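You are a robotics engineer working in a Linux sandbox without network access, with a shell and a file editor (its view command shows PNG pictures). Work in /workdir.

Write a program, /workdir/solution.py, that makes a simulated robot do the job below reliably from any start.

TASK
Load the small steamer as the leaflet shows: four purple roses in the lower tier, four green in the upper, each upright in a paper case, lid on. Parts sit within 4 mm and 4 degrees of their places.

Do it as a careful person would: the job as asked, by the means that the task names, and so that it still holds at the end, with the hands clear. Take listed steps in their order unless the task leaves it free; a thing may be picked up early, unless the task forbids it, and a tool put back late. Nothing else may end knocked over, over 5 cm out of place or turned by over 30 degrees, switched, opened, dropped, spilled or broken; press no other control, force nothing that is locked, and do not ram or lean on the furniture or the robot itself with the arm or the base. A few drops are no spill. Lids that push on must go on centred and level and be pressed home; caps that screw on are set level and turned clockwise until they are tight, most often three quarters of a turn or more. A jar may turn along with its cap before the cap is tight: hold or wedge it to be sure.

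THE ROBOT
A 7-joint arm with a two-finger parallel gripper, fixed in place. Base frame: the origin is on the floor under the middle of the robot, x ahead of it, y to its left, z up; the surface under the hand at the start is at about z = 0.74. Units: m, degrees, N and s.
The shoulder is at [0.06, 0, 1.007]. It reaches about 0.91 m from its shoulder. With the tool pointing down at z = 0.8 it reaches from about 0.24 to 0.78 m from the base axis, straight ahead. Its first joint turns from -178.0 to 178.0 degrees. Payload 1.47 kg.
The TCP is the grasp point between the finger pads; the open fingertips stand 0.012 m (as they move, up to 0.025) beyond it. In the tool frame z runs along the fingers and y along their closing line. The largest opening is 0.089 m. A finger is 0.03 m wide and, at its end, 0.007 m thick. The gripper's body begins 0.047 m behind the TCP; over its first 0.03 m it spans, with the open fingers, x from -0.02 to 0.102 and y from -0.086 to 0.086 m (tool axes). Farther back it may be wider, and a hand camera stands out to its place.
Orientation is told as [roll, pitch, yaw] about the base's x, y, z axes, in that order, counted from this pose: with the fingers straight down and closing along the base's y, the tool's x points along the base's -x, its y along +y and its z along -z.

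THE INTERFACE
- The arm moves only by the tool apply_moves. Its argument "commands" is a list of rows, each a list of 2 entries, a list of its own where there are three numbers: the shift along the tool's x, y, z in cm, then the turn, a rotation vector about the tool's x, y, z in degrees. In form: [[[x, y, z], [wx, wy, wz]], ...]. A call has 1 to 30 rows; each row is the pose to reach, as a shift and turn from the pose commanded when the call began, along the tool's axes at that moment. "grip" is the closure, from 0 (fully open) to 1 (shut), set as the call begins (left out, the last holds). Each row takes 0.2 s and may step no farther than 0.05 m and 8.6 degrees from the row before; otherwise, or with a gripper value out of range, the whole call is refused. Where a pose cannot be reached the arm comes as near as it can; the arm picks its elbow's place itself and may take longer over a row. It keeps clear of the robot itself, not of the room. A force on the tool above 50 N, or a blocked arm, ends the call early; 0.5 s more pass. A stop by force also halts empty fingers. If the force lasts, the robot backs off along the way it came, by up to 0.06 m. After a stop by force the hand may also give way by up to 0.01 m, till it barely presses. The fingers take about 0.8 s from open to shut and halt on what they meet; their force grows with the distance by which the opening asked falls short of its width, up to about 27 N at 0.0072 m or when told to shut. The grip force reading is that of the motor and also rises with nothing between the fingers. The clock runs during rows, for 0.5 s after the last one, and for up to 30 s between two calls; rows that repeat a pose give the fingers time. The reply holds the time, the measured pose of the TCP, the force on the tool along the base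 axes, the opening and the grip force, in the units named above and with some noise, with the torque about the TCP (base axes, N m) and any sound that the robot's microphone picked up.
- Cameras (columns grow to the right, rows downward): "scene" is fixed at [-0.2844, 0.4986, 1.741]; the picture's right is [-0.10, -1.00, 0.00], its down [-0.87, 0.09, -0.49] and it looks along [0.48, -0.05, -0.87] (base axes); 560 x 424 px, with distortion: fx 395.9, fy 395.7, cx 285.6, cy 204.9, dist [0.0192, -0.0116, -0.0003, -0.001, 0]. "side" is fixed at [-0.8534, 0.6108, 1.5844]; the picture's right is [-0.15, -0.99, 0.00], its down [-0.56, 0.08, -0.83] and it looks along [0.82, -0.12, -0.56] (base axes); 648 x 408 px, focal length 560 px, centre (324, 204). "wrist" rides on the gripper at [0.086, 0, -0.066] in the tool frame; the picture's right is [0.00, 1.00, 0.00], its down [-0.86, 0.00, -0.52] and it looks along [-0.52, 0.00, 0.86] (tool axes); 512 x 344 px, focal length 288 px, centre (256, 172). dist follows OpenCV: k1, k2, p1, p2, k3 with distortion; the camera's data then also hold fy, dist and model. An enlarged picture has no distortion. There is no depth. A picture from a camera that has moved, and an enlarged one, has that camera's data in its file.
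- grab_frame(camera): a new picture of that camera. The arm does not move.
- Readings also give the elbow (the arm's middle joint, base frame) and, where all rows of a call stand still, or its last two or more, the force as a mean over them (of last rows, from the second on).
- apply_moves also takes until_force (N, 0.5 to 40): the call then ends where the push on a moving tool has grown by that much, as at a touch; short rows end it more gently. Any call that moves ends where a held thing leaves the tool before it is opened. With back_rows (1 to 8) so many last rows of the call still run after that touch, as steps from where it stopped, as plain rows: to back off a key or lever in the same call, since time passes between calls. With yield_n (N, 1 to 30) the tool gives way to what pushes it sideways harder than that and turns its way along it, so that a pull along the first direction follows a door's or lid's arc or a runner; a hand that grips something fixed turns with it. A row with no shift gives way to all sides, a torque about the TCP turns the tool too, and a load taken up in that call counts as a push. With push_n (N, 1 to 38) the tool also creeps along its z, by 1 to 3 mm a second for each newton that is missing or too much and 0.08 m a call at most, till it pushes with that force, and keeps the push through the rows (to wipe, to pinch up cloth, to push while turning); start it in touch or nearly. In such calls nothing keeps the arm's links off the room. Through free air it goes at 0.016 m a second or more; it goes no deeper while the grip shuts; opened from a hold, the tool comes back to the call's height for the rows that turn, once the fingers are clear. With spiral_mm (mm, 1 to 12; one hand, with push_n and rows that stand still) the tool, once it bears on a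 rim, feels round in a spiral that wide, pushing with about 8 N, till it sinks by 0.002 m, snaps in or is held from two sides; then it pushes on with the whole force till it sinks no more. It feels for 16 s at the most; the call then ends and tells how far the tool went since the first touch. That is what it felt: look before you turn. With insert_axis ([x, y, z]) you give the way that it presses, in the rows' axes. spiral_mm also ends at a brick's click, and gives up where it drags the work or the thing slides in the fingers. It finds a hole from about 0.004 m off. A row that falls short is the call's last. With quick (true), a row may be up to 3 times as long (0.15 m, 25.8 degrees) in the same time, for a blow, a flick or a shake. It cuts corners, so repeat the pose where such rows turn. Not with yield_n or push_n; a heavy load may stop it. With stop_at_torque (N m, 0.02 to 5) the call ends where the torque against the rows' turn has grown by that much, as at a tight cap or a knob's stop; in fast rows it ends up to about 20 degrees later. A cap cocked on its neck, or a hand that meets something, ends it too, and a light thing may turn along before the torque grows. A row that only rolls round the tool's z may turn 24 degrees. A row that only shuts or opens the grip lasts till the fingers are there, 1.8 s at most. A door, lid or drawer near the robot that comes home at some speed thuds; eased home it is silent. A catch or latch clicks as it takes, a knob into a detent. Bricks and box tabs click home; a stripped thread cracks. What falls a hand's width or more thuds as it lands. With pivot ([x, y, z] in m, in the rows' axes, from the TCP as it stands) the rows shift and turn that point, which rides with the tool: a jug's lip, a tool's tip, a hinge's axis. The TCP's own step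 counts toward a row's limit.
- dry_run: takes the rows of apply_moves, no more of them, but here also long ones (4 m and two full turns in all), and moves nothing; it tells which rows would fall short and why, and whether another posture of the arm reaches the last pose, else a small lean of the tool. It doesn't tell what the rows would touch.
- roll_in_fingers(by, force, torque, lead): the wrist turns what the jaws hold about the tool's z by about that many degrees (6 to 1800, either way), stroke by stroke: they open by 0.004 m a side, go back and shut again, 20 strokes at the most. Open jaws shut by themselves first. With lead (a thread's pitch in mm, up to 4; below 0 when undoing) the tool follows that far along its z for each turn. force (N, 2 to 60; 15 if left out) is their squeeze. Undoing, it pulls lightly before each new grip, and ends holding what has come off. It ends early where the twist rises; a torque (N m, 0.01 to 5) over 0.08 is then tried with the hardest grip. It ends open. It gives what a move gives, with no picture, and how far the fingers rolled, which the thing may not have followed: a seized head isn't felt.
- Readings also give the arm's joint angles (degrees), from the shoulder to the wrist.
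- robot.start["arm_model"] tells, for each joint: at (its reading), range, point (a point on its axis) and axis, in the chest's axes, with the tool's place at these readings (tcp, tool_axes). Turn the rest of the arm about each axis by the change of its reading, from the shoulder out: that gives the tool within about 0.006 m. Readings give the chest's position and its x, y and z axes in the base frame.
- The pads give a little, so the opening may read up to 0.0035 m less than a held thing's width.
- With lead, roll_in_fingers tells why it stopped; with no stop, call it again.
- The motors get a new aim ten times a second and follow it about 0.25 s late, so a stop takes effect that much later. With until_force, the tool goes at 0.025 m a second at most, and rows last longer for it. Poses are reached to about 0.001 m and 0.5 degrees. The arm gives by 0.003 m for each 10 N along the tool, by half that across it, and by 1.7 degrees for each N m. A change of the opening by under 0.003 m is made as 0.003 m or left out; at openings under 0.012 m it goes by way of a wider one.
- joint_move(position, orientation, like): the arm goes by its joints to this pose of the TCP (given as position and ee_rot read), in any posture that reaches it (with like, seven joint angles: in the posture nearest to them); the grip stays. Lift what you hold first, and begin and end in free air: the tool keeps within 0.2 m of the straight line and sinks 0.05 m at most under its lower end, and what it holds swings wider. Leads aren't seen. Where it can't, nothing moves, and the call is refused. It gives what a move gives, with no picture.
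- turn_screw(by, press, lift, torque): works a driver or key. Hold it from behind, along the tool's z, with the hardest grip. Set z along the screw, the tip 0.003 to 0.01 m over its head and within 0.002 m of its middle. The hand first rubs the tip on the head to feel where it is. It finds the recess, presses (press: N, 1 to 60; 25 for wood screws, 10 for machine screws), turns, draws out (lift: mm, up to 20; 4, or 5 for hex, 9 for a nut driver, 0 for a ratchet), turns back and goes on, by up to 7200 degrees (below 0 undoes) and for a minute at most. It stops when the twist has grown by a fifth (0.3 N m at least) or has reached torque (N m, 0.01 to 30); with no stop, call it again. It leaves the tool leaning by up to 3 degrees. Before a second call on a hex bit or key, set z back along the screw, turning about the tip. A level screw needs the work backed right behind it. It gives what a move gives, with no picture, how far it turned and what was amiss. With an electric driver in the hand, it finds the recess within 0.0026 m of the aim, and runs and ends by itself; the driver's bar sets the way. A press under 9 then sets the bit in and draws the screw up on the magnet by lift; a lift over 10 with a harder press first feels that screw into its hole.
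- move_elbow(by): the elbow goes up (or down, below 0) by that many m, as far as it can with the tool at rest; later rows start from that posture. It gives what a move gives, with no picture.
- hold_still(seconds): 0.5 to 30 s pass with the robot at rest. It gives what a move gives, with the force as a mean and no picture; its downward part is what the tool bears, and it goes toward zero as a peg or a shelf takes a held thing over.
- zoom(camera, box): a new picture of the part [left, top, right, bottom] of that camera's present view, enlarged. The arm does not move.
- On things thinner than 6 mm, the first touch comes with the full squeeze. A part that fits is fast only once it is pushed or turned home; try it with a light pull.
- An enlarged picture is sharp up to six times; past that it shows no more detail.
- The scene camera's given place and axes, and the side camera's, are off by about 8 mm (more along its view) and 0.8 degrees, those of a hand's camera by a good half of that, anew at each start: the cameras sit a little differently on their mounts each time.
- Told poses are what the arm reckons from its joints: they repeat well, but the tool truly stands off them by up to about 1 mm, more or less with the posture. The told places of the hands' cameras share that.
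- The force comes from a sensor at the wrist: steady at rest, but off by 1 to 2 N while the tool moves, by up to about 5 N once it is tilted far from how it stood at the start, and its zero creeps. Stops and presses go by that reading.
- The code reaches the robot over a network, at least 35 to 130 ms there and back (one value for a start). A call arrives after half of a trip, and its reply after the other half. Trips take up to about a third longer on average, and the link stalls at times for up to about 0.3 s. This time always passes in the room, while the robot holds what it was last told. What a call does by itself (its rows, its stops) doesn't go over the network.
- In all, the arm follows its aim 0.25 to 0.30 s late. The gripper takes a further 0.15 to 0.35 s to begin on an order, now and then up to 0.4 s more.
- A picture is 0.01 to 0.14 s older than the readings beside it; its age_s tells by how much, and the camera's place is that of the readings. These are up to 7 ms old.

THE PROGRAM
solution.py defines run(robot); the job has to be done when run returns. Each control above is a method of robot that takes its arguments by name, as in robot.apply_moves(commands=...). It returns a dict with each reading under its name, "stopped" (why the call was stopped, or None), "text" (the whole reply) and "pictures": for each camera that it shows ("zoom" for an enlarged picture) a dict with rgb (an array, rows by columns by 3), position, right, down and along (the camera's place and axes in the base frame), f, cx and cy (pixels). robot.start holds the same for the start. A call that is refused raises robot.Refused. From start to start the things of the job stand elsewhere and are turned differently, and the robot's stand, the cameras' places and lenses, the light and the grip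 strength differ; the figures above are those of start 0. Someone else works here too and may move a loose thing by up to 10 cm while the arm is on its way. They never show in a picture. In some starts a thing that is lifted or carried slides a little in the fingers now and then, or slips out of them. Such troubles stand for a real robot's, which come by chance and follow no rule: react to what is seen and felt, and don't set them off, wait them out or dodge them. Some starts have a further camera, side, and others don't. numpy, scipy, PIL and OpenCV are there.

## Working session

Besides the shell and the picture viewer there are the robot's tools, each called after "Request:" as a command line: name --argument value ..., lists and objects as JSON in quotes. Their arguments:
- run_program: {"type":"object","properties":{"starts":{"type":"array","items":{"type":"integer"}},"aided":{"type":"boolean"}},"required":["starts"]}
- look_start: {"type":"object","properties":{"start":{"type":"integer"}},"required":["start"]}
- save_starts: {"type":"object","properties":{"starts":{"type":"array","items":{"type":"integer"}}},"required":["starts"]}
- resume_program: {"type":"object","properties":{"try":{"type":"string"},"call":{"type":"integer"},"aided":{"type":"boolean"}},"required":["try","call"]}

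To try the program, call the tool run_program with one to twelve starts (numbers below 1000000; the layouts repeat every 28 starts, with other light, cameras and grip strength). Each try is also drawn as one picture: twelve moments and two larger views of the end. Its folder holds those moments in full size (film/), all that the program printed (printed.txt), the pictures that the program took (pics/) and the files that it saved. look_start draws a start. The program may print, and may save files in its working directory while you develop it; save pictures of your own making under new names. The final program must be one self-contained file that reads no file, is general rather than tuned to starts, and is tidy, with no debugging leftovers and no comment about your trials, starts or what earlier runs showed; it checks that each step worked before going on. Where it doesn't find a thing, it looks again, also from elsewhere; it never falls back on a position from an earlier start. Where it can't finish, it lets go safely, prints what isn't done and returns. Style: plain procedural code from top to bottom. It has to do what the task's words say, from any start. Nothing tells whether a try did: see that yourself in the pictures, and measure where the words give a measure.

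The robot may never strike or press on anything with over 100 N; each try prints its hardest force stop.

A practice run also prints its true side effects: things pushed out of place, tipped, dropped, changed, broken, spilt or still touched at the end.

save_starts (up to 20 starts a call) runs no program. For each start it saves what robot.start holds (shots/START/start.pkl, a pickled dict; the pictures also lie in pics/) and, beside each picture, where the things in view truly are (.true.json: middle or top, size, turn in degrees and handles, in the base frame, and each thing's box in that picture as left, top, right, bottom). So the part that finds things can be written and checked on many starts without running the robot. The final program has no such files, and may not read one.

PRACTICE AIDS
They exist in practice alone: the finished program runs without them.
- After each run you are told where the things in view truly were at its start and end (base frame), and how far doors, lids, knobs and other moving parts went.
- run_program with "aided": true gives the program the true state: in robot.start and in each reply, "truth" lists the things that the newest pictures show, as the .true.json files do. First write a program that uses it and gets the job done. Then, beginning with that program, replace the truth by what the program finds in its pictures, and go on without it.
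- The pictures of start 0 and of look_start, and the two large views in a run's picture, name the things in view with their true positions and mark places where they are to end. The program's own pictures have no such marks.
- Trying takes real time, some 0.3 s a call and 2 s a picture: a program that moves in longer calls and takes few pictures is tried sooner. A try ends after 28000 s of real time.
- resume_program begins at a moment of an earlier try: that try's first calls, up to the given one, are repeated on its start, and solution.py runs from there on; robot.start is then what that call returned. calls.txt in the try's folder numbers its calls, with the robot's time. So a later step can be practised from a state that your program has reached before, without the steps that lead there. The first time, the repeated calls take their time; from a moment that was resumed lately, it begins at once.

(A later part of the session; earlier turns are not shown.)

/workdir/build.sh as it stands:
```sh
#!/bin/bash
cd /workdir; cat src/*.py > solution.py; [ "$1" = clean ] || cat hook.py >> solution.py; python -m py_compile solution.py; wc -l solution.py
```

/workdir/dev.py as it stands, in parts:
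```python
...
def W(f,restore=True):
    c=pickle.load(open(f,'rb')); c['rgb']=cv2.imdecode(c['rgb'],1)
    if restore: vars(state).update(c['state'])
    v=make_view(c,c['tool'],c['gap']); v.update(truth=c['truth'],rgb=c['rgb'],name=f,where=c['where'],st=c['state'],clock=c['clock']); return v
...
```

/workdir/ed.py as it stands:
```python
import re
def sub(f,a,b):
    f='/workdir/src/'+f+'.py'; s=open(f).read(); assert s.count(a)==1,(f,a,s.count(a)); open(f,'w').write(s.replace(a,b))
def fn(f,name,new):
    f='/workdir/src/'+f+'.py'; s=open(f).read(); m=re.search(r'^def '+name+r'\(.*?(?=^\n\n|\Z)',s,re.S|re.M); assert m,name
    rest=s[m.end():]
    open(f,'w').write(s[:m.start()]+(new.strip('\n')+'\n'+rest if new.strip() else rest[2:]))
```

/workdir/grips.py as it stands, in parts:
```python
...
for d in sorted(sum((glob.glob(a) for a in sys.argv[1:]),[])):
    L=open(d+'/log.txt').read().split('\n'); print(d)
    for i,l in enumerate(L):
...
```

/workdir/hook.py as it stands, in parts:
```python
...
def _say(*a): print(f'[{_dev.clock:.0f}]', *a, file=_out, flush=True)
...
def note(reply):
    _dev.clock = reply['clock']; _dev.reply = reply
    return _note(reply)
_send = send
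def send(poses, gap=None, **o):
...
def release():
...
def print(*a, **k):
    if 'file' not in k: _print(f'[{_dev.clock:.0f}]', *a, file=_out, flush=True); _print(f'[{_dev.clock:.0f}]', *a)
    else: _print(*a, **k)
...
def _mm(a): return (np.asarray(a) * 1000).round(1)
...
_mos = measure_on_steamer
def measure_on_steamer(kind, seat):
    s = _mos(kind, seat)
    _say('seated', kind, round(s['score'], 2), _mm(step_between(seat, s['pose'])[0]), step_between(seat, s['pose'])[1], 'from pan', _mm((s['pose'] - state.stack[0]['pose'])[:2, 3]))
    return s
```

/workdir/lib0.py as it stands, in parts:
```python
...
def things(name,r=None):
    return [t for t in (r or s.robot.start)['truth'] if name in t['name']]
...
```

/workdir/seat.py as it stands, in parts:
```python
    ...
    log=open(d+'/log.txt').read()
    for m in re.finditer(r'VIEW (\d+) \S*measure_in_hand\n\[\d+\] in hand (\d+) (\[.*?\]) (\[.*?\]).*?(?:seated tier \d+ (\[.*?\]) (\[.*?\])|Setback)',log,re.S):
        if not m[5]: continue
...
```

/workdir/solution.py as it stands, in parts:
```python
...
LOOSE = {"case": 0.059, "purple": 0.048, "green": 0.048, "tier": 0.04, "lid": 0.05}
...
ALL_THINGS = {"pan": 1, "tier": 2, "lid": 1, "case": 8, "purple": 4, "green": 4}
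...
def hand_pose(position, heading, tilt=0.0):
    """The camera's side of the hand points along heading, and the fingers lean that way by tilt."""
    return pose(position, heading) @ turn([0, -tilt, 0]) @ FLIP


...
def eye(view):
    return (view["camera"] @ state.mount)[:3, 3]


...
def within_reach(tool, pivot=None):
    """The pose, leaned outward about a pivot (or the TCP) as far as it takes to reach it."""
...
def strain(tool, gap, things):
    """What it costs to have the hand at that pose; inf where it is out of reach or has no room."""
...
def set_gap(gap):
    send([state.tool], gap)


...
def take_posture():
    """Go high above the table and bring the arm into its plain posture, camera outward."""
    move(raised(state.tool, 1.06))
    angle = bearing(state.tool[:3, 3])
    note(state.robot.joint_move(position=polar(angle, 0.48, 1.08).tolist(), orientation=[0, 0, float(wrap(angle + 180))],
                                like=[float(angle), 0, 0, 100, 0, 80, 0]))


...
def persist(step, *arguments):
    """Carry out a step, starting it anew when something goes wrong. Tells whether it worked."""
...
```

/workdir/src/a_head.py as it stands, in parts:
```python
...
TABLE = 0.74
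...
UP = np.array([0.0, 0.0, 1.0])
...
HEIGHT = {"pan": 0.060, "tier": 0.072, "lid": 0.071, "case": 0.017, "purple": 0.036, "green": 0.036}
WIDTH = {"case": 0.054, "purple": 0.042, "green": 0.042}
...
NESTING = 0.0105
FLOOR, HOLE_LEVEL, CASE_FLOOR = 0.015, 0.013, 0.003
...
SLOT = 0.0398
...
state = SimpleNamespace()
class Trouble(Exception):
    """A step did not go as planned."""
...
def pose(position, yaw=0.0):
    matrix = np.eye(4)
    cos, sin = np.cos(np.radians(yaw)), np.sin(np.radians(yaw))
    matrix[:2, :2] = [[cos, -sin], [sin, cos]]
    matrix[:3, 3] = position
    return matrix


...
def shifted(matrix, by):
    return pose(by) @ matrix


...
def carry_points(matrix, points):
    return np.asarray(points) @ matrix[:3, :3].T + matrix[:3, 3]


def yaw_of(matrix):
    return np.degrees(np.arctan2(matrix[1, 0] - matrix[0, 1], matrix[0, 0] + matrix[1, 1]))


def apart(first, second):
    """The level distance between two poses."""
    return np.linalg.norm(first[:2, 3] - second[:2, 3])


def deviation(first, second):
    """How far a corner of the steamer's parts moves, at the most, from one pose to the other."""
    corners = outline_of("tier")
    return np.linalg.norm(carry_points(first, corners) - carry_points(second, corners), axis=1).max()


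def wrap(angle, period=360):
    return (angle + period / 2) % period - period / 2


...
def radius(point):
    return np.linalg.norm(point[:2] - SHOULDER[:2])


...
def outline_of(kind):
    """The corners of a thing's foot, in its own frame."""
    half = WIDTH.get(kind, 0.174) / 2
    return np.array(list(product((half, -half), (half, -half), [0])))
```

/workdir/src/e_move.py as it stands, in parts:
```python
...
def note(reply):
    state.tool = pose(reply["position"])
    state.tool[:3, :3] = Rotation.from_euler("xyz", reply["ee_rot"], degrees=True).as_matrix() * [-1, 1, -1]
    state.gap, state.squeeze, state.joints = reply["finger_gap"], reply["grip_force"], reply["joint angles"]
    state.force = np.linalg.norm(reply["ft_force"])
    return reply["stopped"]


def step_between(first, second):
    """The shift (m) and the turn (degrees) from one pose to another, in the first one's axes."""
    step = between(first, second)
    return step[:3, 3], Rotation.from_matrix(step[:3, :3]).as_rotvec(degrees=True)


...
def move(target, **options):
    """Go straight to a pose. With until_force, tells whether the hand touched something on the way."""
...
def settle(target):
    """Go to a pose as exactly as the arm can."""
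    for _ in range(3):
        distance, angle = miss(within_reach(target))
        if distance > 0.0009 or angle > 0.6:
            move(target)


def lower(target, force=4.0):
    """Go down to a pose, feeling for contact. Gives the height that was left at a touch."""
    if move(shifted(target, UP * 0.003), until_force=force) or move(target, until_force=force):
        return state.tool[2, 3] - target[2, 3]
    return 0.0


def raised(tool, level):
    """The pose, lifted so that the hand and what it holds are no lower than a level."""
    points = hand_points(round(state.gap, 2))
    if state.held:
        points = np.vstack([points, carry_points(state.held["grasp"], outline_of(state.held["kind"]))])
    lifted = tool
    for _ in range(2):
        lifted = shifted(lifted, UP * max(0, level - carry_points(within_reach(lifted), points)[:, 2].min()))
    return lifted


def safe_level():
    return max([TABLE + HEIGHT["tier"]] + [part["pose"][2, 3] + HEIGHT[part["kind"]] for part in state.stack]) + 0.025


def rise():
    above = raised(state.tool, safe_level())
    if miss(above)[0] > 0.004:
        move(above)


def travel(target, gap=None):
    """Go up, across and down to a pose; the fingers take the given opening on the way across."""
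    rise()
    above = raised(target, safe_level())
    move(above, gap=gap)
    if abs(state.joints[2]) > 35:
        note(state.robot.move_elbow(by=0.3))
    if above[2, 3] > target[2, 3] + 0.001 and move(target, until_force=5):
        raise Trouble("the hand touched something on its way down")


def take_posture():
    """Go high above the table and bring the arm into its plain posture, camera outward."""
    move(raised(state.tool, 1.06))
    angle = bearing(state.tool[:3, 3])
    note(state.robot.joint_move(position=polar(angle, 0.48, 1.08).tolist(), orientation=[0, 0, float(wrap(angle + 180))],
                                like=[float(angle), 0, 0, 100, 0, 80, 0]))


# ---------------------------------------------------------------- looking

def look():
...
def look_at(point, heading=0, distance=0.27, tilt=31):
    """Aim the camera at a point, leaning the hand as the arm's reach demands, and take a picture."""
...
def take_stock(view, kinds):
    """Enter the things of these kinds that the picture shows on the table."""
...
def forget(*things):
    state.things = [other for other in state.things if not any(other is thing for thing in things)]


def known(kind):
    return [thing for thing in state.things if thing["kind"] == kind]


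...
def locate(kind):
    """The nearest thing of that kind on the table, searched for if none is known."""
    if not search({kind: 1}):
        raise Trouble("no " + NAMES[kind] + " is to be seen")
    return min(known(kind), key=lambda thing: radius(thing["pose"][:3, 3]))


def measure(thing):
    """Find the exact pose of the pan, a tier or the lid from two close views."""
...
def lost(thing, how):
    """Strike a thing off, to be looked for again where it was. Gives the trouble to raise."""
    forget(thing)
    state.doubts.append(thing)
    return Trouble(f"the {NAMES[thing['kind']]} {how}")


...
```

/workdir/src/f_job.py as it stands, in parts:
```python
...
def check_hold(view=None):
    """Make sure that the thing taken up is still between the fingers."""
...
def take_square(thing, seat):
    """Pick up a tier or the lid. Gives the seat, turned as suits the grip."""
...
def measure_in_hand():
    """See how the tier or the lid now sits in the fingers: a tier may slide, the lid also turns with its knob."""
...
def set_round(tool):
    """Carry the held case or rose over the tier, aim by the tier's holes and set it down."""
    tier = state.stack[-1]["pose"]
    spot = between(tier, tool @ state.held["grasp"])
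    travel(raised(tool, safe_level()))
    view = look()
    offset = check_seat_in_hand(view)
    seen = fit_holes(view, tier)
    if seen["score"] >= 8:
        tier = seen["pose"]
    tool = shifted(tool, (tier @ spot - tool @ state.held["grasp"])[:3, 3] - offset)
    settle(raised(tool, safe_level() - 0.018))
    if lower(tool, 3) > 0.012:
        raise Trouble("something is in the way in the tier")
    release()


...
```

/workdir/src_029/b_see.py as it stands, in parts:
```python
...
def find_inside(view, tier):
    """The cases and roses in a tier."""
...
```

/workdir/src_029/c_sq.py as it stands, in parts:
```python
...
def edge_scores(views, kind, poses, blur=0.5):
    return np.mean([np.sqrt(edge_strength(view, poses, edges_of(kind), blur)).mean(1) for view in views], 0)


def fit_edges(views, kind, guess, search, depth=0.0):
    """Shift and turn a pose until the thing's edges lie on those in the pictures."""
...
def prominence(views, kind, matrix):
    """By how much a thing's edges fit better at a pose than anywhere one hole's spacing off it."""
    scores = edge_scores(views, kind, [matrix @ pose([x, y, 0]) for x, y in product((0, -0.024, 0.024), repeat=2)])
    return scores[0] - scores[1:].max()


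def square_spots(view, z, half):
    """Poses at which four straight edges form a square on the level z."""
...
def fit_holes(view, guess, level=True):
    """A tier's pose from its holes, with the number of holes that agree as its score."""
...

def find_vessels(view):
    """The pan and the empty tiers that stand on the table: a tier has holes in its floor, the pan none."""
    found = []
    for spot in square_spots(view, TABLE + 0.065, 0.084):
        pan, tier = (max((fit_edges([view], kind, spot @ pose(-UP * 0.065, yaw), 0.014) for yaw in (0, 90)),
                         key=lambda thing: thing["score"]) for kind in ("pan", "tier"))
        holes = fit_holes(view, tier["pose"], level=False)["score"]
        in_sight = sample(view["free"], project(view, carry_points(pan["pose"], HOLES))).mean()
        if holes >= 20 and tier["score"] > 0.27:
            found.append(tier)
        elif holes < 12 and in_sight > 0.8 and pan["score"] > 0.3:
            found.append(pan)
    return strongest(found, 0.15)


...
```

```bash
cd /workdir && cat > t2.py <<'E'
from dev import *
import re
for d in sorted(glob.glob('runs/02[5-9]*')+glob.glob('runs/03*')):
    try: L=open(d+'/log.txt').read()
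    except: continue
    out=[]
    for n in re.findall(r'VIEW (\d+) \S*measure_in_hand',L):
        try: v=W(f'{d}/view{int(n):03d}.pkl')
        except Exception as e: continue
        if state.held['kind']!='tier': continue
        exp=v['tool']@state.held['grasp']; s=fit_holes(v,exp,level=False)
        gap=pickle.load(open(v['name'],'rb'))['gap']
        out.append(f"{n}: {s['score']} dev {deviation(exp,s['pose'])*1000:.1f} e {edge_scores([v],'tier',[exp],1.2)[0]:.2f} {edge_scores([v],'tier',[s['pose']],1.2)[0]:.2f} gap {gap*1000:.1f}")
    pr=[]
    for n in re.findall(r'VIEW (\d+) \S*inspect/look_at',L)[::3]:
        try: v=W(f'{d}/view{int(n):03d}.pkl')
        except Exception as e: continue
        s=fit_holes(v,state.stack[-1]['pose']); pr.append((prominence([v],'tier',s['pose']),s['score']))
    print(d[5:],' | '.join(out),'   prom',np.min(pr,0) if pr else '')
E
python t2.py; grep -c seated runs/03*/log.txt runs/027*/log.txt | tr '\n' ' '; grep -h seated runs/038*/log.txt
```

```text
025_start19 30: 18 dev 3.6 e 0.09 0.09 gap 2.8 | 80: 28 dev 3.1 e 0.04 0.07 gap 2.8    prom [ 0.13 20.  ]
025_start21 18: 20 dev 5.8 e 0.07 0.11 gap 3.2 | 58: 22 dev 2.8 e 0.10 0.11 gap 2.7    prom [ 0.09 23.  ]
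025_start24 24: 17 dev 3.6 e 0.07 0.09 gap 2.9 | 74: 25 dev 3.3 e 0.06 0.09 gap 3.2    prom [ 0.11 18.  ]
025_start25 24: 14 dev 4.7 e 0.08 0.08 gap 2.9 | 63: 28 dev 2.9 e 0.06 0.09 gap 3.2    prom [ 0.14 21.  ]
025_start26 18: 17 dev 3.4 e 0.06 0.09 gap 2.9    prom [ 0.16 22.  ]
025_start8 18: 18 dev 5.0 e 0.03 0.07 gap 2.9 | 74: 18 dev 3.6 e 0.09 0.09 gap 2.9    prom [ 0.12 22.  ]
026_start3     prom 
026_start8     prom 
027_start26 16: 18 dev 3.0 e 0.08 0.09 gap 2.9 | 61: 23 dev 3.5 e 0.10 0.10 gap 2.9    prom [ 0.14 20.  ]
027_start28 18: 22 dev 6.7 e 0.06 0.07 gap 3.1 | 61: 26 dev 3.5 e 0.08 0.09 gap 2.9    prom [ 0.11 22.  ]
027_start29 34: 24 dev 2.9 e 0.10 0.09 gap 2.9 | 80: 26 dev 4.6 e 0.05 0.09 gap 3.2    prom [ 0.12 19.  ]
027_start30 23: 14 dev 3.2 e 0.06 0.06 gap 2.9 | 78: 16 dev 4.0 e 0.06 0.10 gap 2.9    prom [ 0.12 19.  ]
027_start32 21: 20 dev 3.6 e 0.09 0.10 gap 2.7 | 71: 24 dev 5.9 e 0.06 0.09 gap 3.3    prom [ 0.13 20.  ]
027_start33 30: 17 dev 3.1 e 0.09 0.07 gap 3.0 | 74: 27 dev 2.3 e 0.10 0.10 gap 3.0    prom [ 0.15 21.  ]
027_start34 19: 19 dev 3.4 e 0.03 0.06 gap 3.2 | 60: 22 dev 4.8 e 0.03 0.06 gap 3.2    prom [ 0.12 21.  ]
027_start35 18: 11 dev 2.0 e 0.08 0.08 gap 3.2 | 63: 17 dev 3.2 e 0.08 0.09 gap 3.2    prom [ 0.16 21.  ]
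027_start39 24: 17 dev 4.3 e 0.07 0.08 gap 2.9 | 65: 32 dev 3.0 e 0.05 0.07 gap 3.2    prom [ 0.04 23.  ]
027_start47 32: 18 dev 2.8 e 0.11 0.10 gap 2.9 | 71: 27 dev 3.0 e 0.04 0.07 gap 3.2    prom [ 0.12 19.  ]
027_start49 38: 13 dev 3.6 e 0.07 0.09 gap 2.9 | 83: 18 dev 3.1 e 0.07 0.06 gap 2.9 | 86: 19 dev 5.1 e 0.07 0.08 gap 2.9    prom [ 0.1 21. ]
027_start52 28: 14 dev 5.2 e 0.06 0.07 gap 2.8 | 81: 24 dev 2.7 e 0.07 0.08 gap 3.2    prom [ 0.12 21.  ]
028_start29     prom 
028_start3     prom 
028_start39     prom 
029_start1 24: 19 dev 3.3 e 0.09 0.08 gap 3.1    prom [ 0.13 21.  ]
029_start10 32: 18 dev 2.5 e 0.08 0.06 gap 2.7    prom [ 0.15 18.  ]
029_start2 17: 10 dev 4.5 e 0.06 0.07 gap 2.7    prom [ 0.11 34.  ]
029_start4 21: 13 dev 2.6 e 0.06 0.07 gap 3.2    prom [ 0.16 37.  ]
029_start5 30: 12 dev 5.5 e 0.06 0.08 gap 2.9    prom [ 0.12 22.  ]
029_start6 18: 21 dev 2.7 e 0.10 0.09 gap 3.0    prom [ 0.12 18.  ]
029_start7 24: 13 dev 3.4 e 0.06 0.06 gap 3.3    prom [ 0.1 21. ]
029_start9 23: 16 dev 2.7 e 0.09 0.09 gap 3.0    prom [ 0.12 22.  ]
034_start64     prom 
034_start68     prom 
035_start68     prom 
038_start62 19: 20 dev 2.9 e 0.10 0.08 gap 2.7 | 59: 19 dev 3.0 e 0.09 0.08 gap 2.7    prom [ 0.11 22.  ]
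038_start64 15: 24 dev 3.7 e 0.08 0.08 gap 2.8 | 65: 28 dev 7.9 e 0.07 0.12 gap 3.1 | 68: 24 dev 4.0 e 0.07 0.11 gap 2.8    prom [ 0.11 21.  ]
038_start66 30: 15 dev 3.2 e 0.08 0.09 gap 2.6 | 70: 0 dev 10.2 e 0.05 0.04 gap 5.6    prom [ 0.19 21.  ]
038_start68 18: 23 dev 6.4 e 0.07 0.09 gap 3.1 | 65: 32 dev 3.0 e 0.07 0.09 gap 2.8    prom [ 0.1 20. ]
038_start70 18: 18 dev 3.3 e 0.06 0.09 gap 2.8 | 61: 17 dev 1.7 e 0.09 0.11 gap 2.8    prom [ 0.12 20.  ]
038_start71 24: 19 dev 3.1 e 0.07 0.09 gap 2.8 | 66: 27 dev 3.1 e 0.08 0.11 gap 3.2    prom [ 0.1 21. ]
038_start72 16: 18 dev 3.5 e 0.07 0.10 gap 3.0 | 67: 21 dev 3.7 e 0.06 0.09 gap 3.0    prom [ 0.11 20.  ]
038_start73 23: 22 dev 3.4 e 0.08 0.09 gap 3.2 | 71: 27 dev 2.6 e 0.09 0.11 gap 3.2    prom [ 0.15 22.  ]
038_start74 18: 19 dev 3.2 e 0.05 0.06 gap 2.9 | 64: 28 dev 3.1 e 0.05 0.07 gap 2.9    prom [ 0.1 21. ]
038_start75 35: 18 dev 3.4 e 0.07 0.08 gap 2.9 | 81: 35 dev 2.4 e 0.09 0.11 gap 2.9    prom [ 0.1 21. ]
runs/034_start64/log.txt:0 runs/034_start68/log.txt:0 runs/035_start68/log.txt:0 runs/038_start62/log.txt:3 runs/038_start64/log.txt:4 runs/038_start66/log.txt:1 runs/038_start68/log.txt:3 runs/038_start70/log.txt:3 runs/038_start71/log.txt:3 runs/038_start72/log.txt:3 runs/038_start73/log.txt:3 runs/038_start74/log.txt:2 runs/038_start75/log.txt:3 runs/027_start26/log.txt:3 runs/027_start28/log.txt:3 runs/027_start29/log.txt:3 runs/027_start30/log.txt:3 runs/027_start32/log.txt:3 runs/027_start33/log.txt:3 runs/027_start34/log.txt:3 runs/027_start35/log.txt:3 runs/027_start39/log.txt:3 runs/027_start47/log.txt:3 runs/027_start49/log.txt:4 runs/027_start52/log.txt:3 [121] seated tier 46 [-0.9  0.8 -0. ] [-0.43 -0.04  0.46] from pan [-0.1  1.2]
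[521] seated tier 48 [-0.1 -0.7 -0.8] [0.39 0.19 0.67] from pan [0.5 1.1]
[963] seated lid 0.37 [-0.3  0.1  1.2] [ 0.    0.   -0.24] from pan [0.  0.6]
[96] seated tier 46 [ 0.2  1.  -0.1] [-0.49 -0.08  0.14] from pan [0.9 0.6]
[617] seated tier 49 [ 0.4 -1.6  0. ] [ 0.23 -0.1   0.2 ] from pan [1.4 1.7]
[646] seated tier 47 [-0.7 -0.8 -0.4] [ 0.39 -0.09 -0.07] from pan [ 1.2 -0.3]
[1166] seated lid 0.41 [-0.7 -1.   1.5] [ 0.   0.  -0.2] from pan [1.9 0.1]
[174] seated tier 43 [-0.7 -1.2  0.3] [ 0.27 -0.16  0.12] from pan [ 1.2 -0.6]
[112] seated tier 41 [ 0.4  0.6 -0.8] [ 0.39 -0.01  0.05] from pan [-0.6  0.3]
[565] seated tier 47 [ 0.5  1.  -0.9] [-0.5  -0.1   0.33] from pan [ 0.8 -0.2]
[994] seated lid 0.32 [ 0.4 -1.1 -0.5] [ 0.    0.   -0.48] from pan [ 1.  -1.2]
[112] seated tier 39 [-0.6  1.2 -0.5] [-0.5   0.45 -0.05] from pan [0.3 1.3]
[546] seated tier 43 [-0.  -1.  -0.5] [ 0.75 -0.37 -0.19] from pan [0.9 1.4]
[981] seated lid 0.42 [ 0.2 -0.5  1. ] [0.   0.   0.02] from pan [1.  0.7]
[140] seated tier 39 [-0.2 -0.7 -0.2] [ 0.22 -0.28 -0.09] from pan [0.6 0.5]
[532] seated tier 47 [ 0.3  0.8 -0.4] [-0.19  0.4  -0.27] from pan [1.2 0.7]
[1018] seated lid 0.38 [0.7 0.4 0. ] [ 0.    0.   -0.22] from pan [0.7 1.1]
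[109] seated tier 43 [ 0.2  0.4 -0.2] [-0.41  0.1   0.31] from pan [ 0.4 -0.2]
[595] seated tier 47 [ 0.6 -0.1 -0.2] [0.25 0.07 0.17] from pan [0.6 0.5]
[1002] seated lid 0.39 [-0.1 -0.3  0.4] [ 0.    0.   -0.52] from pan [ 0.2 -0. ]
[136] seated tier 44 [-0.6 -0.6 -0.1] [ 0.08 -0.07  0.36] from pan [0.8 0. ]
[626] seated tier 48 [ 0.6 -0.8 -0.1] [ 0.11 -0.04  0.28] from pan [0.4 1.1]
[1120] seated lid 0.38 [-0.  -0.5 -0.3] [ 0.    0.   -1.34] from pan [0.6 0.1]
[118] seated tier 42 [-0.7  0.8 -0.4] [-0.19 -0.4   0.32] from pan [ 1.1 -0. ]
[586] seated tier 37 [-3.4 -6.4 27.1] [19.19  0.52  1.89] from pan [ 3.1 -6.7]
[190] seated tier 42 [ 0.3 -0.6 -0.4] [ 0.33 -0.13 -0.03] from pan [0.5 0.4]
[654] seated tier 46 [-0.8 -0.7 -0.7] [ 0.16 -0.17 -0.32] from pan [ 1.  -0.4]
[1102] seated lid 0.39 [-0.8 -0.6 -0.9] [ 0.    0.   -0.89] from pan [-0.3 -0.8]
```

```bash
cd /workdir && grep -h "take_square/move\|seat_square/travel" runs/02[5-9]*/log.txt runs/03*/log.txt | grep -o "gap 0.00[0-9]*" | sort | uniq -c; grep -B12 "tier has moved" runs/038_start75/log.txt | sed 's/err \[[^]]*\]//; s/q \[[^]]*\]//' | cut -c1-160; python - <<'E'
from dev import *
import re
L=open('runs/038_start75/log.txt').read()
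n=int(re.findall(r'VIEW (\d+) \S*take_square',L)[0])
for k in (n-1,n,n+1):
    v=W(f'runs/038_start75/view{k:03d}.pkl'); print(k,[(t['centre'],t['yaw']) for t in v['truth'] if 'tier' in t['name']])
E
```

```text
      4 gap 0.0026
     31 gap 0.0027
     43 gap 0.0028
     93 gap 0.0029
     26 gap 0.003
     12 gap 0.0031
     48 gap 0.0032
     10 gap 0.0033
      1 gap 0.0053
      2 gap 0.0056
      1 gap 0.0059
[114] search/travel/move 13 p [-0.  0.] [ 468. 1080.]  0.2 gap 0.0889 0.0 F [-0.1, -0.4, 0.0]   
[114] VIEW 23 search
[118] stack_lower_tier/measure/look_at/travel/move 12 p [ -3. -46.] [624. 942.]  0.2 gap 0.0889 0.1 F [-0.2, 0.0, -0.1]   
[118] VIEW 24 stack_lower_tier/measure/look_at
[123] stack_lower_tier/measure/look_at/travel/move 20 p [-5. 47.] [623. 943.]  0.3 gap 0.0889 0.0 F [0.2, -0.2, 0.1]   
[123] VIEW 25 stack_lower_tier/measure/look_at
[127] stack_lower_tier/stack_on/measure/look_at/travel/move 15 p [ 22. -47.] [638. 943.]  0.3 gap 0.0889 0.1 F [0.2, -0.1, 0.1]   
[127] VIEW 26 stack_lower_tier/stack_on/measure/look_at
[131] stack_lower_tier/stack_on/measure/look_at/travel/move 20 p [19. 46.] [637. 943.]  0.1 gap 0.0889 0.0 F [0.4, -0.3, 0.1]   
[132] VIEW 27 stack_lower_tier/stack_on/measure/look_at
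[135] stack_lower_tier/stack_on/take_square/travel/move 8 p [25. 56.] [581. 862.]  0.3 gap 0.0405 0.1 F [0.2, -0.1, -0.2]   
[135] VIEW 28 stack_lower_tier/stack_on/take_square
[135] Setback: the tier has moved
27 [([0.67, 0.231, 0.776], -100.0), ([0.737, -0.452, 0.776], -111.0)]
28 [([0.741, 0.281, 0.776], -101.0), ([0.737, -0.452, 0.776], -111.0)]
29 [([0.741, 0.281, 0.776], -101.0), ([0.737, -0.452, 0.776], -111.0)]
```

```bash
cd /workdir && rm -rf src_038 && cp -r src src_038 && cat > e1.py <<'E'
from ed import *
sub('c_sq','''def find_vessels(view):
    """The pan and the empty tiers that stand on the table: a tier has holes in its floor, the pan none."""
    found = []
    for spot in square_spots(view, TABLE + 0.065, 0.084):
        pan, tier = (max((fit_edges([view], kind, spot @ pose(-UP * 0.065, yaw), 0.014) for yaw in (0, 90)),
                         key=lambda thing: thing["score"]) for kind in ("pan", "tier"))
''','''def fit_vessel(view, kind, spot):
    """The pan or a tier under a square, turned so that its handles fit."""
    fits = [fit_edges([view], kind, spot @ pose(-UP * 0.065, yaw), 0.014) for yaw in (0, 90)]
    return max(fits, key=lambda fit: fit["score"])


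def find_vessels(view, z=TABLE):
    """The pan and the empty tiers on the level z: a tier has holes in its floor, the pan none."""
    found = []
    for spot in square_spots(view, z + 0.065, 0.084):
        pan, tier = fit_vessel(view, "pan", spot), fit_vessel(view, "tier", spot)
''')
sub('e_move','''        points = np.vstack([points, carry_points(state.held["grasp"], outline_of(state.held["kind"]))])
''','''        foot = outline_of(state.held["kind"]) - UP * state.held["sag"]
        points = np.vstack([points, carry_points(state.held["grasp"], foot)])
''')
fn('e_move','safe_level','''
def safe_level():
    tops = [thing["pose"][2, 3] + HEIGHT[thing["kind"]] for thing in state.stack + state.things + state.doubts]
    return max([TABLE + HEIGHT["tier"], *tops]) + 0.025
''')
fn('e_move','travel','''
def travel(target, gap=None):
    """Go up, across and down to a pose; the fingers take the given opening on the way across.

    A tier may swing down in the fingers, so it is carried feeling for contact.
    """
    rise()
    above = raised(target, safe_level())
    if state.held and state.held["kind"] == "tier":
        check_hold()
        while move(above, until_force=3):
            check_hold()
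            if state.force > 12:
                raise Trouble("the tier touched something on its way")
    else:
        move(above, gap=gap)
    if abs(state.joints[2]) > 35:
        note(state.robot.move_elbow(by=0.3))
    if above[2, 3] > target[2, 3] + 0.001 and move(target, until_force=5):
        raise Trouble("the hand touched something on its way down")
''')
E
echo
```

```text
(no output)
```

```bash
cd /workdir && python - <<'E'
s=open('e1.py').read()
a=s.index("    rise()\n    above = raised(target"); b=s.index("    if abs(state.joints[2]) > 35")
s=s[:a]+'''    rise()
    above = raised(target, safe_level())
    if state.held and state.held["kind"] == "tier":
        check_hold()
        touched = move(above, until_force=3)
        check_hold()
        if touched:
            raise Trouble("the tier touched something on its way")
    else:
        move(above, gap=gap)
'''+s[b:]
s+=r'''
sub('e_move',"""        raise lost(thing, "is not in the hand")
""","""        raise lost(thing, "is not in the hand")
    # A tier that has slid down to the fingertips hangs askew and prises them apart.
    if kind == "tier" and state.gap > 0.0042 and not state.held["sag"]:
        state.held["sag"] = 0.1
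        raise Trouble("the tier has slid in the fingers")
""") if 'def check_hold' in open('src/e_move.py').read() else None
'''
open('e1.py','w').write(s)
E
grep -n "^def " src/e_move.py src/f_job.py | awk -F'[:(]' '{printf "%s:%s ", $1, $3}' | sed 's/src\///g; s/def //g'
```

```text
e_move.py:note e_move.py:step_between e_move.py:miss e_move.py:send e_move.py:set_gap e_move.py:glide e_move.py:move e_move.py:settle e_move.py:lower e_move.py:raised e_move.py:safe_level e_move.py:rise e_move.py:travel e_move.py:take_posture e_move.py:look e_move.py:look_at e_move.py:covers e_move.py:take_stock e_move.py:forget e_move.py:known e_move.py:search e_move.py:locate e_move.py:measure e_move.py:lost e_move.py:look_again e_move.py:calibrate f_job.py:others f_job.py:held_pose f_job.py:check_hold f_job.py:check_seat_in_hand f_job.py:close_on f_job.py:grasp f_job.py:release f_job.py:put_down f_job.py:square_grips f_job.py:leaned_on_wall f_job.py:plan_square f_job.py:take_square f_job.py:measure_in_hand f_job.py:seat_square f_job.py:measure_on_steamer f_job.py:stack_on f_job.py:stack_lower_tier f_job.py:cover f_job.py:inspect f_job.py:slots f_job.py:standing_at f_job.py:release_spot f_job.py:plan_round f_job.py:take_round f_job.py:set_round f_job.py:free_spot f_job.py:move_to_table f_job.py:plan_turning f_job.py:stand_up f_job.py:bring f_job.py:shift_case f_job.py:drag_case f_job.py:do_next_chore f_job.py:fill f_job.py:recover f_job.py:persist f_job.py:run 
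```

```bash
cd /workdir && python - <<'E'
s=open('e1.py').read()
s=s[:s.index("sub('e_move',\"\"\"        raise lost(thing")]
s+=r"""
sub('f_job','''        raise lost(thing, "is not in the hand")
''','''        raise lost(thing, "is not in the hand")
    # A tier that has slid down to the fingertips hangs askew and prises them apart.
    if kind == "tier" and state.gap > 0.0042 and not state.held["sag"]:
        state.held["sag"] = 0.1
        raise Trouble("the tier has slid in the fingers")
''')
sub('f_job','''"grasp": np.linalg.inv(grip), "from": thing["pose"]}''','''"grasp": np.linalg.inv(grip), "from": thing["pose"], "sag": 0.0}''')
fn('f_job','put_down','''
def put_down(tool):
    \"\"\"Set what is held down gently, with the hand at this pose.\"\"\"
    kind, place = state.held["kind"], tool @ state.held["grasp"]
    travel(raised(tool, safe_level()))
    lower(tool, 8 if kind == "tier" else 4)
    level = TABLE if place[2, 3] < TABLE + 0.04 else place[2, 3]
    thing = {"kind": kind, "pose": pose([*place[:2, 3], level], yaw_of(place)), "score": 0.0}
    if level == TABLE or kind not in WIDTH:
        state.things.append(thing)
    release()
    return thing
''')
fn('e_move','look_again','''
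def look_again(thing):
    \"\"\"Renew what is known round the place where a thing was: on the table and, for its parts, on the steamer.\"\"\"
    kind = thing["kind"]
    forget(*(other for other in state.things if other["kind"] in WIDTH and apart(other["pose"], thing["pose"]) < 0.08))
    view = look_at(np.append(thing["pose"][:2, 3], TABLE), distance=0.3 if kind in WIDTH else 0.42)
    take_stock(view, {*WIDTH, kind})
    if kind not in WIDTH and state.stack and apart(thing["pose"], next_seat()) < 0.15:
        seat = next_seat()
        view = look_at(seat[:3, 3], distance=0.35)
        found = (find_lid if kind == "lid" else find_vessels)(view, seat[2, 3])
        state.things += [part for part in found if part["kind"] == kind and apart(part["pose"], seat) < 0.06]
''')
sub('e_move','''def lost(thing, how):''','''def on_top(height):
    \"\"\"The pose that high over the foot of the steamer's top part, half way between its middle and the pan's.\"\"\"
    pan, top = state.stack[0]["pose"], state.stack[-1]["pose"]
    return pose([*(pan + top)[:2, 3] / 2, top[2, 3] + height], yaw_of(top))


def next_seat():
    return on_top(HEIGHT[state.stack[-1]["kind"]] - NESTING)


def lost(thing, how):''')
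fn('f_job','seat_square','''
def seat_square(seat):
    \"\"\"Carry the held tier or lid to its seat, set it in, and let go once the seat bears it.\"\"\"
    thing = {"kind": state.held["kind"], "pose": seat, "score": 0.0}
    travel(shifted(seat, UP * 0.03) @ np.linalg.inv(state.held["grasp"]))
    measure_in_hand()
    tool = seat @ np.linalg.inv(state.held["grasp"])
    settle(shifted(tool, UP * 0.016))
    left = lower(shifted(tool, -UP * 0.001), 5)
    if left > 0.0075:
        raise Trouble("something is in the way on the steamer")
    if not left and not move(shifted(tool, -UP * 0.008), until_force=2):
        raise Trouble("the steamer is not where it was")
    state.things.append(thing)
    release()
    return thing
''')
fn('f_job','measure_on_steamer','''
def measure_on_steamer(thing):
    \"\"\"Find the exact pose of a tier or the lid that lies on the steamer.\"\"\"
    kind, guess = thing["kind"], thing["pose"]
    if kind == "tier":
        seen = fit_holes(look_at(guess[:3, 3] + UP * FLOOR, distance=0.22), guess, level=False)
        plain = seen["score"] >= 20 and seen["pose"][2, 3] > guess[2, 3] - 0.03
    else:
        views = [look_at(guess[:3, 3] + UP * 0.02, heading, tilt=25) for heading in (-45, 45)]
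        seen = fit_edges(views, kind, guess, 0.008, 0.012)
        plain = prominence(views, kind, seen["pose"]) > 0.04
    if not plain:
        raise lost(thing, "is not on the steamer")
    thing["pose"] = seen["pose"]
''')
fn('f_job','stack_on','''
def stack_on(thing):
    \"\"\"Set a tier or the lid on the steamer, and set it anew until it sits level and true.\"\"\"
    seat = middle = next_seat()
    for tolerance in (0.0021, 0.0025, 0.003, 0.0036):
        seat = take_square(thing, seat)
        thing = seat_square(seat)
        measure_on_steamer(thing)
        level = pose([*thing["pose"][:2, 3], seat[2, 3]], yaw_of(thing["pose"]))
        if deviation(level, thing["pose"]) > 0.0035:
            seat = shifted(seat, 0.03 * thing["pose"][:3, 2] * [1, 1, 0])
        elif max(apart(level, part["pose"]) for part in state.stack) > tolerance:
            seat = shifted(seat, (middle - level)[:3, 3] / 2)
        else:
            forget(thing)
            state.stack.append(dict(thing, pose=level))
            state.inside, state.corrections = [], 0
            return
    raise Trouble("the " + thing["kind"] + " does not sit right")
''')
fn('f_job','stack_lower_tier','''
def measure_pan():
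    state.things, state.stack = state.things + state.stack, []
    pan = locate("pan")
    measure(pan)
    forget(pan)
    state.stack = [pan]
''')
fn('f_job','cover','''
def cover(kind):
    \"\"\"Put a tier or the lid on the steamer: one that lies on it badly, or else one from the table.\"\"\"
    thing = next((thing for thing in known(kind) if thing["pose"][2, 3] > TABLE + 0.02), None)
    if thing:
        measure_on_steamer(thing)
    else:
        (inspect if len(state.stack) > 1 else measure_pan)()
        thing = locate(kind)
        measure(thing)
    stack_on(thing)
''')
fn('f_job','inspect','''
def follow(seen):
    \"\"\"Move what is known of the whole steamer to where its top tier has been seen.\"\"\"
    top = state.stack[-1]["pose"]
    change = pose(seen[:3, 3], yaw_of(top) + wrap(yaw_of(seen) - yaw_of(top), 180)) @ np.linalg.inv(top)
    for part in state.stack:
        part["pose"] = change @ part["pose"]


def find_steamer():
    \"\"\"Look from farther off for the steamer, by the rim of its top tier.\"\"\"
    top = state.stack[-1]["pose"]
    view = look_at(top[:3, 3], distance=0.38)
    fits = [fit_vessel(view, "tier", spot) for spot in square_spots(view, top[2, 3] + 0.065, 0.084)]
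    best = max(fits, key=lambda fit: fit["score"], default=None)
    if best and best["score"] > 0.25:
        follow(best["pose"])


def inspect():
    \"\"\"Look into the top tier: where it stands, and what stands in it.\"\"\"
    top = state.stack[-1]["pose"]
    view = look_at(top[:3, 3] + UP * FLOOR, distance=0.22)
    seen = fit_holes(view, top)
    if seen["score"] < 8 or prominence([view], "tier", seen["pose"]) < 0.01:
        find_steamer()
        raise Trouble("the steamer is not where it was")
    follow(seen["pose"])
    state.inside = find_inside(view, seen["pose"])
''')
fn('f_job','slots','''
def slots():
    \"\"\"The four places in the top tier, the farthest first.\"\"\"
    places = [on_top(FLOOR) @ pose([x, y, 0]) for x, y in product((SLOT, -SLOT), repeat=2)]
    return sorted(places, key=lambda place: -radius(place[:3, 3]))
''')
sub('f_job','''("the lower tier", stack_lower_tier)''','''("the lower tier", cover, "tier")''')
"""
open('e1.py','w').write(s)
E
python e1.py && python - <<'E'
s=open('/workdir/hook.py').read()
a=s.index('def measure_on_steamer')
s=s[:a]+'''def measure_on_steamer(s):
    seat = s['pose']; _mos(s)
    _say('seated', s['kind'], _mm(step_between(seat, s['pose'])[0]), step_between(seat, s['pose'])[1], 'from pan', _mm((s['pose'] - state.stack[0]['pose'])[:2, 3]))
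'''
s=s.replace("    _dev.clock = reply['clock']; _dev.reply = reply\n","    _dev.clock = reply['clock']; _dev.reply = reply\n    if _dev.clock > 2000: raise SystemError('too long')\n")
open('/workdir/hook.py','w').write(s)
E
./build.sh; cat > t3.py <<'E'
from dev import *
v=W('runs/038_start74/view067.pkl'); seat=next_seat(); print(seat[:3,3],yaw_of(seat),[(t['centre'],t['yaw'],t.get('tilt')) for t in v['truth'] if 'tier' in t['name']])
for t in find_vessels(v,seat[2,3]): print(t['kind'],t['pose'][:3,3],yaw_of(t['pose']),t['score'])
for d,n in (('038_start66',72),('038_start66',73),('038_start66',84),('038_start66',85),('038_start66',86)):
    v=W(f'runs/{d}/view{n:03d}.pkl'); top=state.stack[-1]['pose']; print(n,[(t['centre'],t['yaw'],t.get('tilt')) for t in v['truth'] if 'tier' in t['name']])
    for spot in square_spots(v, top[2, 3] + 0.065, 0.084):
        t=fit_vessel(v,'tier',spot); print('   ',t['pose'][:3,3],yaw_of(t['pose']),t['score'])
E
python t3.py; cat x3.py
```

```text
1481 solution.py
[0.53 0.43 0.85] -132.20169274393615 [([0.535, 0.427, 0.886], -131.0, 0), ([0.535, 0.429, 0.825], 49.0, 0)]
tier [0.54 0.43 0.85] 49.32299999999999 0.41206914
72 [([0.644, 0.008, 0.776], 91.0, 0), ([0.473, -0.13, 0.825], -70.0, 0)]
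    [0.65 0.   0.79] -0.5570000000000003 0.2585246
    [0.65 0.03 0.79] 91.08699999999999 0.241547
    [0.69 0.   0.79] 178.63 0.24140081
    [0.69 0.   0.79] 0.0 0.26506522
    [0.69 0.02 0.79] 0.12600000000000003 0.22735909
    [0.57 0.   0.79] 178.798 0.20104189
73 [([0.644, 0.008, 0.776], 91.0, 0), ([0.473, -0.13, 0.825], -70.0, 0)]
    [0.65 0.01 0.79] 0.41999999999999954 0.26373923
    [ 0.66 -0.    0.79] 2.866 0.27001405
    [0.71 0.02 0.79] 178.63 0.20722902
    [0.56 0.01 0.79] 2.9399999999999995 0.20929515
    [ 0.71 -0.    0.79] 0.3569999999999996 0.23293559
    [0.63 0.01 0.79] -179.81600000000003 0.21995242
84 [([0.644, 0.008, 0.776], 91.0, 0), ([0.473, -0.13, 0.825], -70.0, 0)]
    [ 0.69 -0.11  0.79] 90.84 0.18342796
    [ 0.82 -0.1   0.79] 175.239 0.20490307
    [ 0.88 -0.1   0.79] 169.989 0.19002634
    [ 0.73 -0.02  0.79] -0.5880000000000001 0.21286741
    [ 0.71 -0.09  0.79] -1.1340000000000003 0.19880633
    [0.94 0.03 0.79] 93.99 0.1820861
85 [([0.644, 0.008, 0.776], 91.0, 0), ([0.473, -0.13, 0.825], -70.0, 0)]
    [0.81 0.05 0.79] 3.5069999999999997 0.21886103
    [0.73 0.08 0.79] 0.41999999999999954 0.19437554
    [0.73 0.02 0.79] 1.953000000000001 0.20713608
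    [0.67 0.08 0.79] 0.1469999999999993 0.17163119
    [0.84 0.09 0.79] 162.031 0.21493283
    [0.69 0.03 0.79] -0.4830000000000007 0.16306177
86 [([0.644, 0.008, 0.776], 91.0, 0), ([0.473, -0.13, 0.825], -70.0, 0)]
    [0.82 0.19 0.79] 2.099999999999999 0.16701123
    [0.65 0.63 0.79] 89.265 0.15246153
    [0.65 0.23 0.79] 90.14699999999999 0.12363905
    [0.67 0.63 0.79] 2.729999999999998 0.14077747
    [0.8  0.28 0.79] 89.286 0.1386506
    [0.81 0.36 0.79] 86.44 0.12936528


def tip_over(rose, yaw, upside=False):
    """test mischief: lay a rose on its side"""
    rose["slope"] = 0; P = rose["pose"][:3, 3]; best = (np.inf,)
    for h in range(-150, 151, 15):
        grip = hand_pose(UP * 0.014, 0, 45) @ pose([0, 0, 0.001 - fingertip(0.042)]); R = pose(P, bearing(P) + h)
        best = min(best, (strain(R @ grip, 0.054, others(rose)) + h * 1e-6, R), key=lambda b: b[0])
    if best[0] == np.inf: return False
    R = best[1]; opts = []
    for h in range(-150, 151, 15):
        tool = hand_pose(P + UP * 0.022, bearing(P) + h, -30) @ pose([0, 0, 0.001 - fingertip(0.042)])
        if strain(tool, 0.054, others(rose)) < 6: opts.append(tool)
    if not opts: return False
    rose["pose"] = R; travel(shifted(R @ grip, UP * 0.045), 0.054); grasp(rose, R @ grip, grip); move(shifted(state.tool, UP * 0.03))
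    put_down(opts[yaw % len(opts)]); return True

_set_round = set_round
def set_round(tool):
    k = "case" if state.held["kind"] == "case" else "rose"; _dev.count[k] += 1
    if (k, _dev.count[k]) in _dev.todo:
        d = np.array([*_dev.rng.uniform(-0.03, 0.03, 2), 0]); print("MISCHIEF drop", k, _mm(d))
        travel(raised(shifted(tool, d), safe_level())); set_gap(LOOSE[state.held["kind"]] + 0.004); set_gap(CLOSED[state.held["kind"]]); check_hold()
    _set_round(tool)
def run(robot):
    vars(state).update(robot=robot, mount=np.eye(4), held=None, things=[], stack=[], inside=[], seen=[], shades=[], doubts=[], tried=[])
    note(robot.start); _dev.rng = rng = np.random.default_rng(int(np.asarray(robot.start["pictures"]["wrist"]["rgb"]).sum())); _dev.count = dict(case=0, rose=0); _dev.todo = []
    take_posture(); persist(calibrate); persist(search, ALL_THINGS); persist(stack_lower_tier)
    mode = MODE(rng); print("MODE", mode)
    if mode == "A": _dev.todo = [("case", 2), ("case", 4)]
    if mode == "B": _dev.todo = [("rose", 1), ("rose", 4)]
    if mode == "D":
        roses = sorted(known("purple"), key=lambda t: radius(t["pose"][:3, 3]))
        for rose in roses[:2]:
            try:
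                if tip_over(rose, rng.integers(50)): look_again(state.things[-1])
            except Trouble as e: print("mischief failed", e); state.held = None; take_posture()
        case = min(known("case"), key=lambda t: radius(t["pose"][:3, 3])); spot = case["pose"] @ pose(UP * 0.0031)
        plan = plan_round(roses[2:3], spot); take_round(*plan[:3]); put_down(plan[3]); look_again(state.things[-1])
    print("RESULT", persist(fill, "purple")); persist(inspect); take_posture()
MODE = lambda rng: "ABD"[rng.integers(3)]
```

```bash
cd /workdir && python - <<'E'
from ed import *
sub('f_job','best["score"] > 0.25','best["score"] > 0.3')
E
cat > x4.py <<'E'


_seat_square = seat_square
def seat_square(seat):
    k = len(state.stack); todo = _dev.todo.pop(k, None)
    if todo: print("MISCHIEF", k, todo)
    if todo == "off":
        a = _dev.rng.uniform(0, 6.28); d = 0.008 * np.array([np.cos(a), np.sin(a), 0])
        thing = {"kind": state.held["kind"], "pose": seat, "score": 0.0}
        travel(shifted(seat, UP * 0.03) @ np.linalg.inv(state.held["grasp"])); measure_in_hand()
        lower(shifted(seat, d) @ np.linalg.inv(state.held["grasp"]), 3); state.things.append(thing); release()
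        if _dev.rng.random() < 0.5: raise lost(thing, "test")
        return thing
    if todo == "drop":
        travel(shifted(seat, UP * 0.03) @ np.linalg.inv(state.held["grasp"])); measure_in_hand()
        set_gap(LOOSE[state.held["kind"]]); set_gap(0); check_hold()
    return _seat_square(seat)
_grasp = grasp
def grasp(thing, tool, grip):
    if _dev.todo.get(len(state.stack)) == "shallow":
        _dev.todo.pop(len(state.stack)); print("MISCHIEF shallow"); tool = shifted(tool, UP * _dev.rng.uniform(0.0255, 0.028))
    _grasp(thing, tool, grip)
def push():
    top = state.stack[-1]; pan = state.stack[0]["pose"]; best = None
    for yaw in (90, 270):
        P = pan @ pose([0, 0, 0], yaw)
        for h in (0, 90, 180, 270):
            a, b = (within_reach(P @ hand_pose([x, 0.02, 0.045], h + 0.1)) for x in (0.125, 0.07))
            c = strain(a, 0.0, []) + strain(b, 0.0, []) + radius(a[:3, 3]) * 0 + (0 if h in (0,) else 100)
            if best is None or c < best[0]: best = (c, a, b)
    print("MISCHIEF push", best[0]); travel(best[1], 0.0); move(best[2]); move(best[1]); rise()
def run(robot):
    vars(state).update(robot=robot, mount=np.eye(4), held=None, things=[], stack=[], inside=[], seen=[], shades=[], doubts=[], tried=[])
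    note(robot.start); _dev.rng = rng = np.random.default_rng(int(np.asarray(robot.start["pictures"]["wrist"]["rgb"]).sum())); _dev.todo = {}
    take_posture(); persist(calibrate); persist(search, ALL_THINGS)
    _dev.todo = {1: rng.choice(["off", "drop", "shallow"]), 2: rng.choice(["off", "drop", "shallow"]), 3: rng.choice(["off", "drop"])}
    print("TODO", list(map(str, _dev.todo.values())))
    ok = persist(cover, "tier")
    if ok and rng.random() < 0.5: persist(push)
    print("RESULT", ok and persist(cover, "tier") and persist(cover, "lid")); take_posture()
E
./build.sh; sed -i 's/_dev.clock > 2000/_dev.clock > 900/' solution.py; cat x4.py >> solution.py
```

```text
1481 solution.py
```

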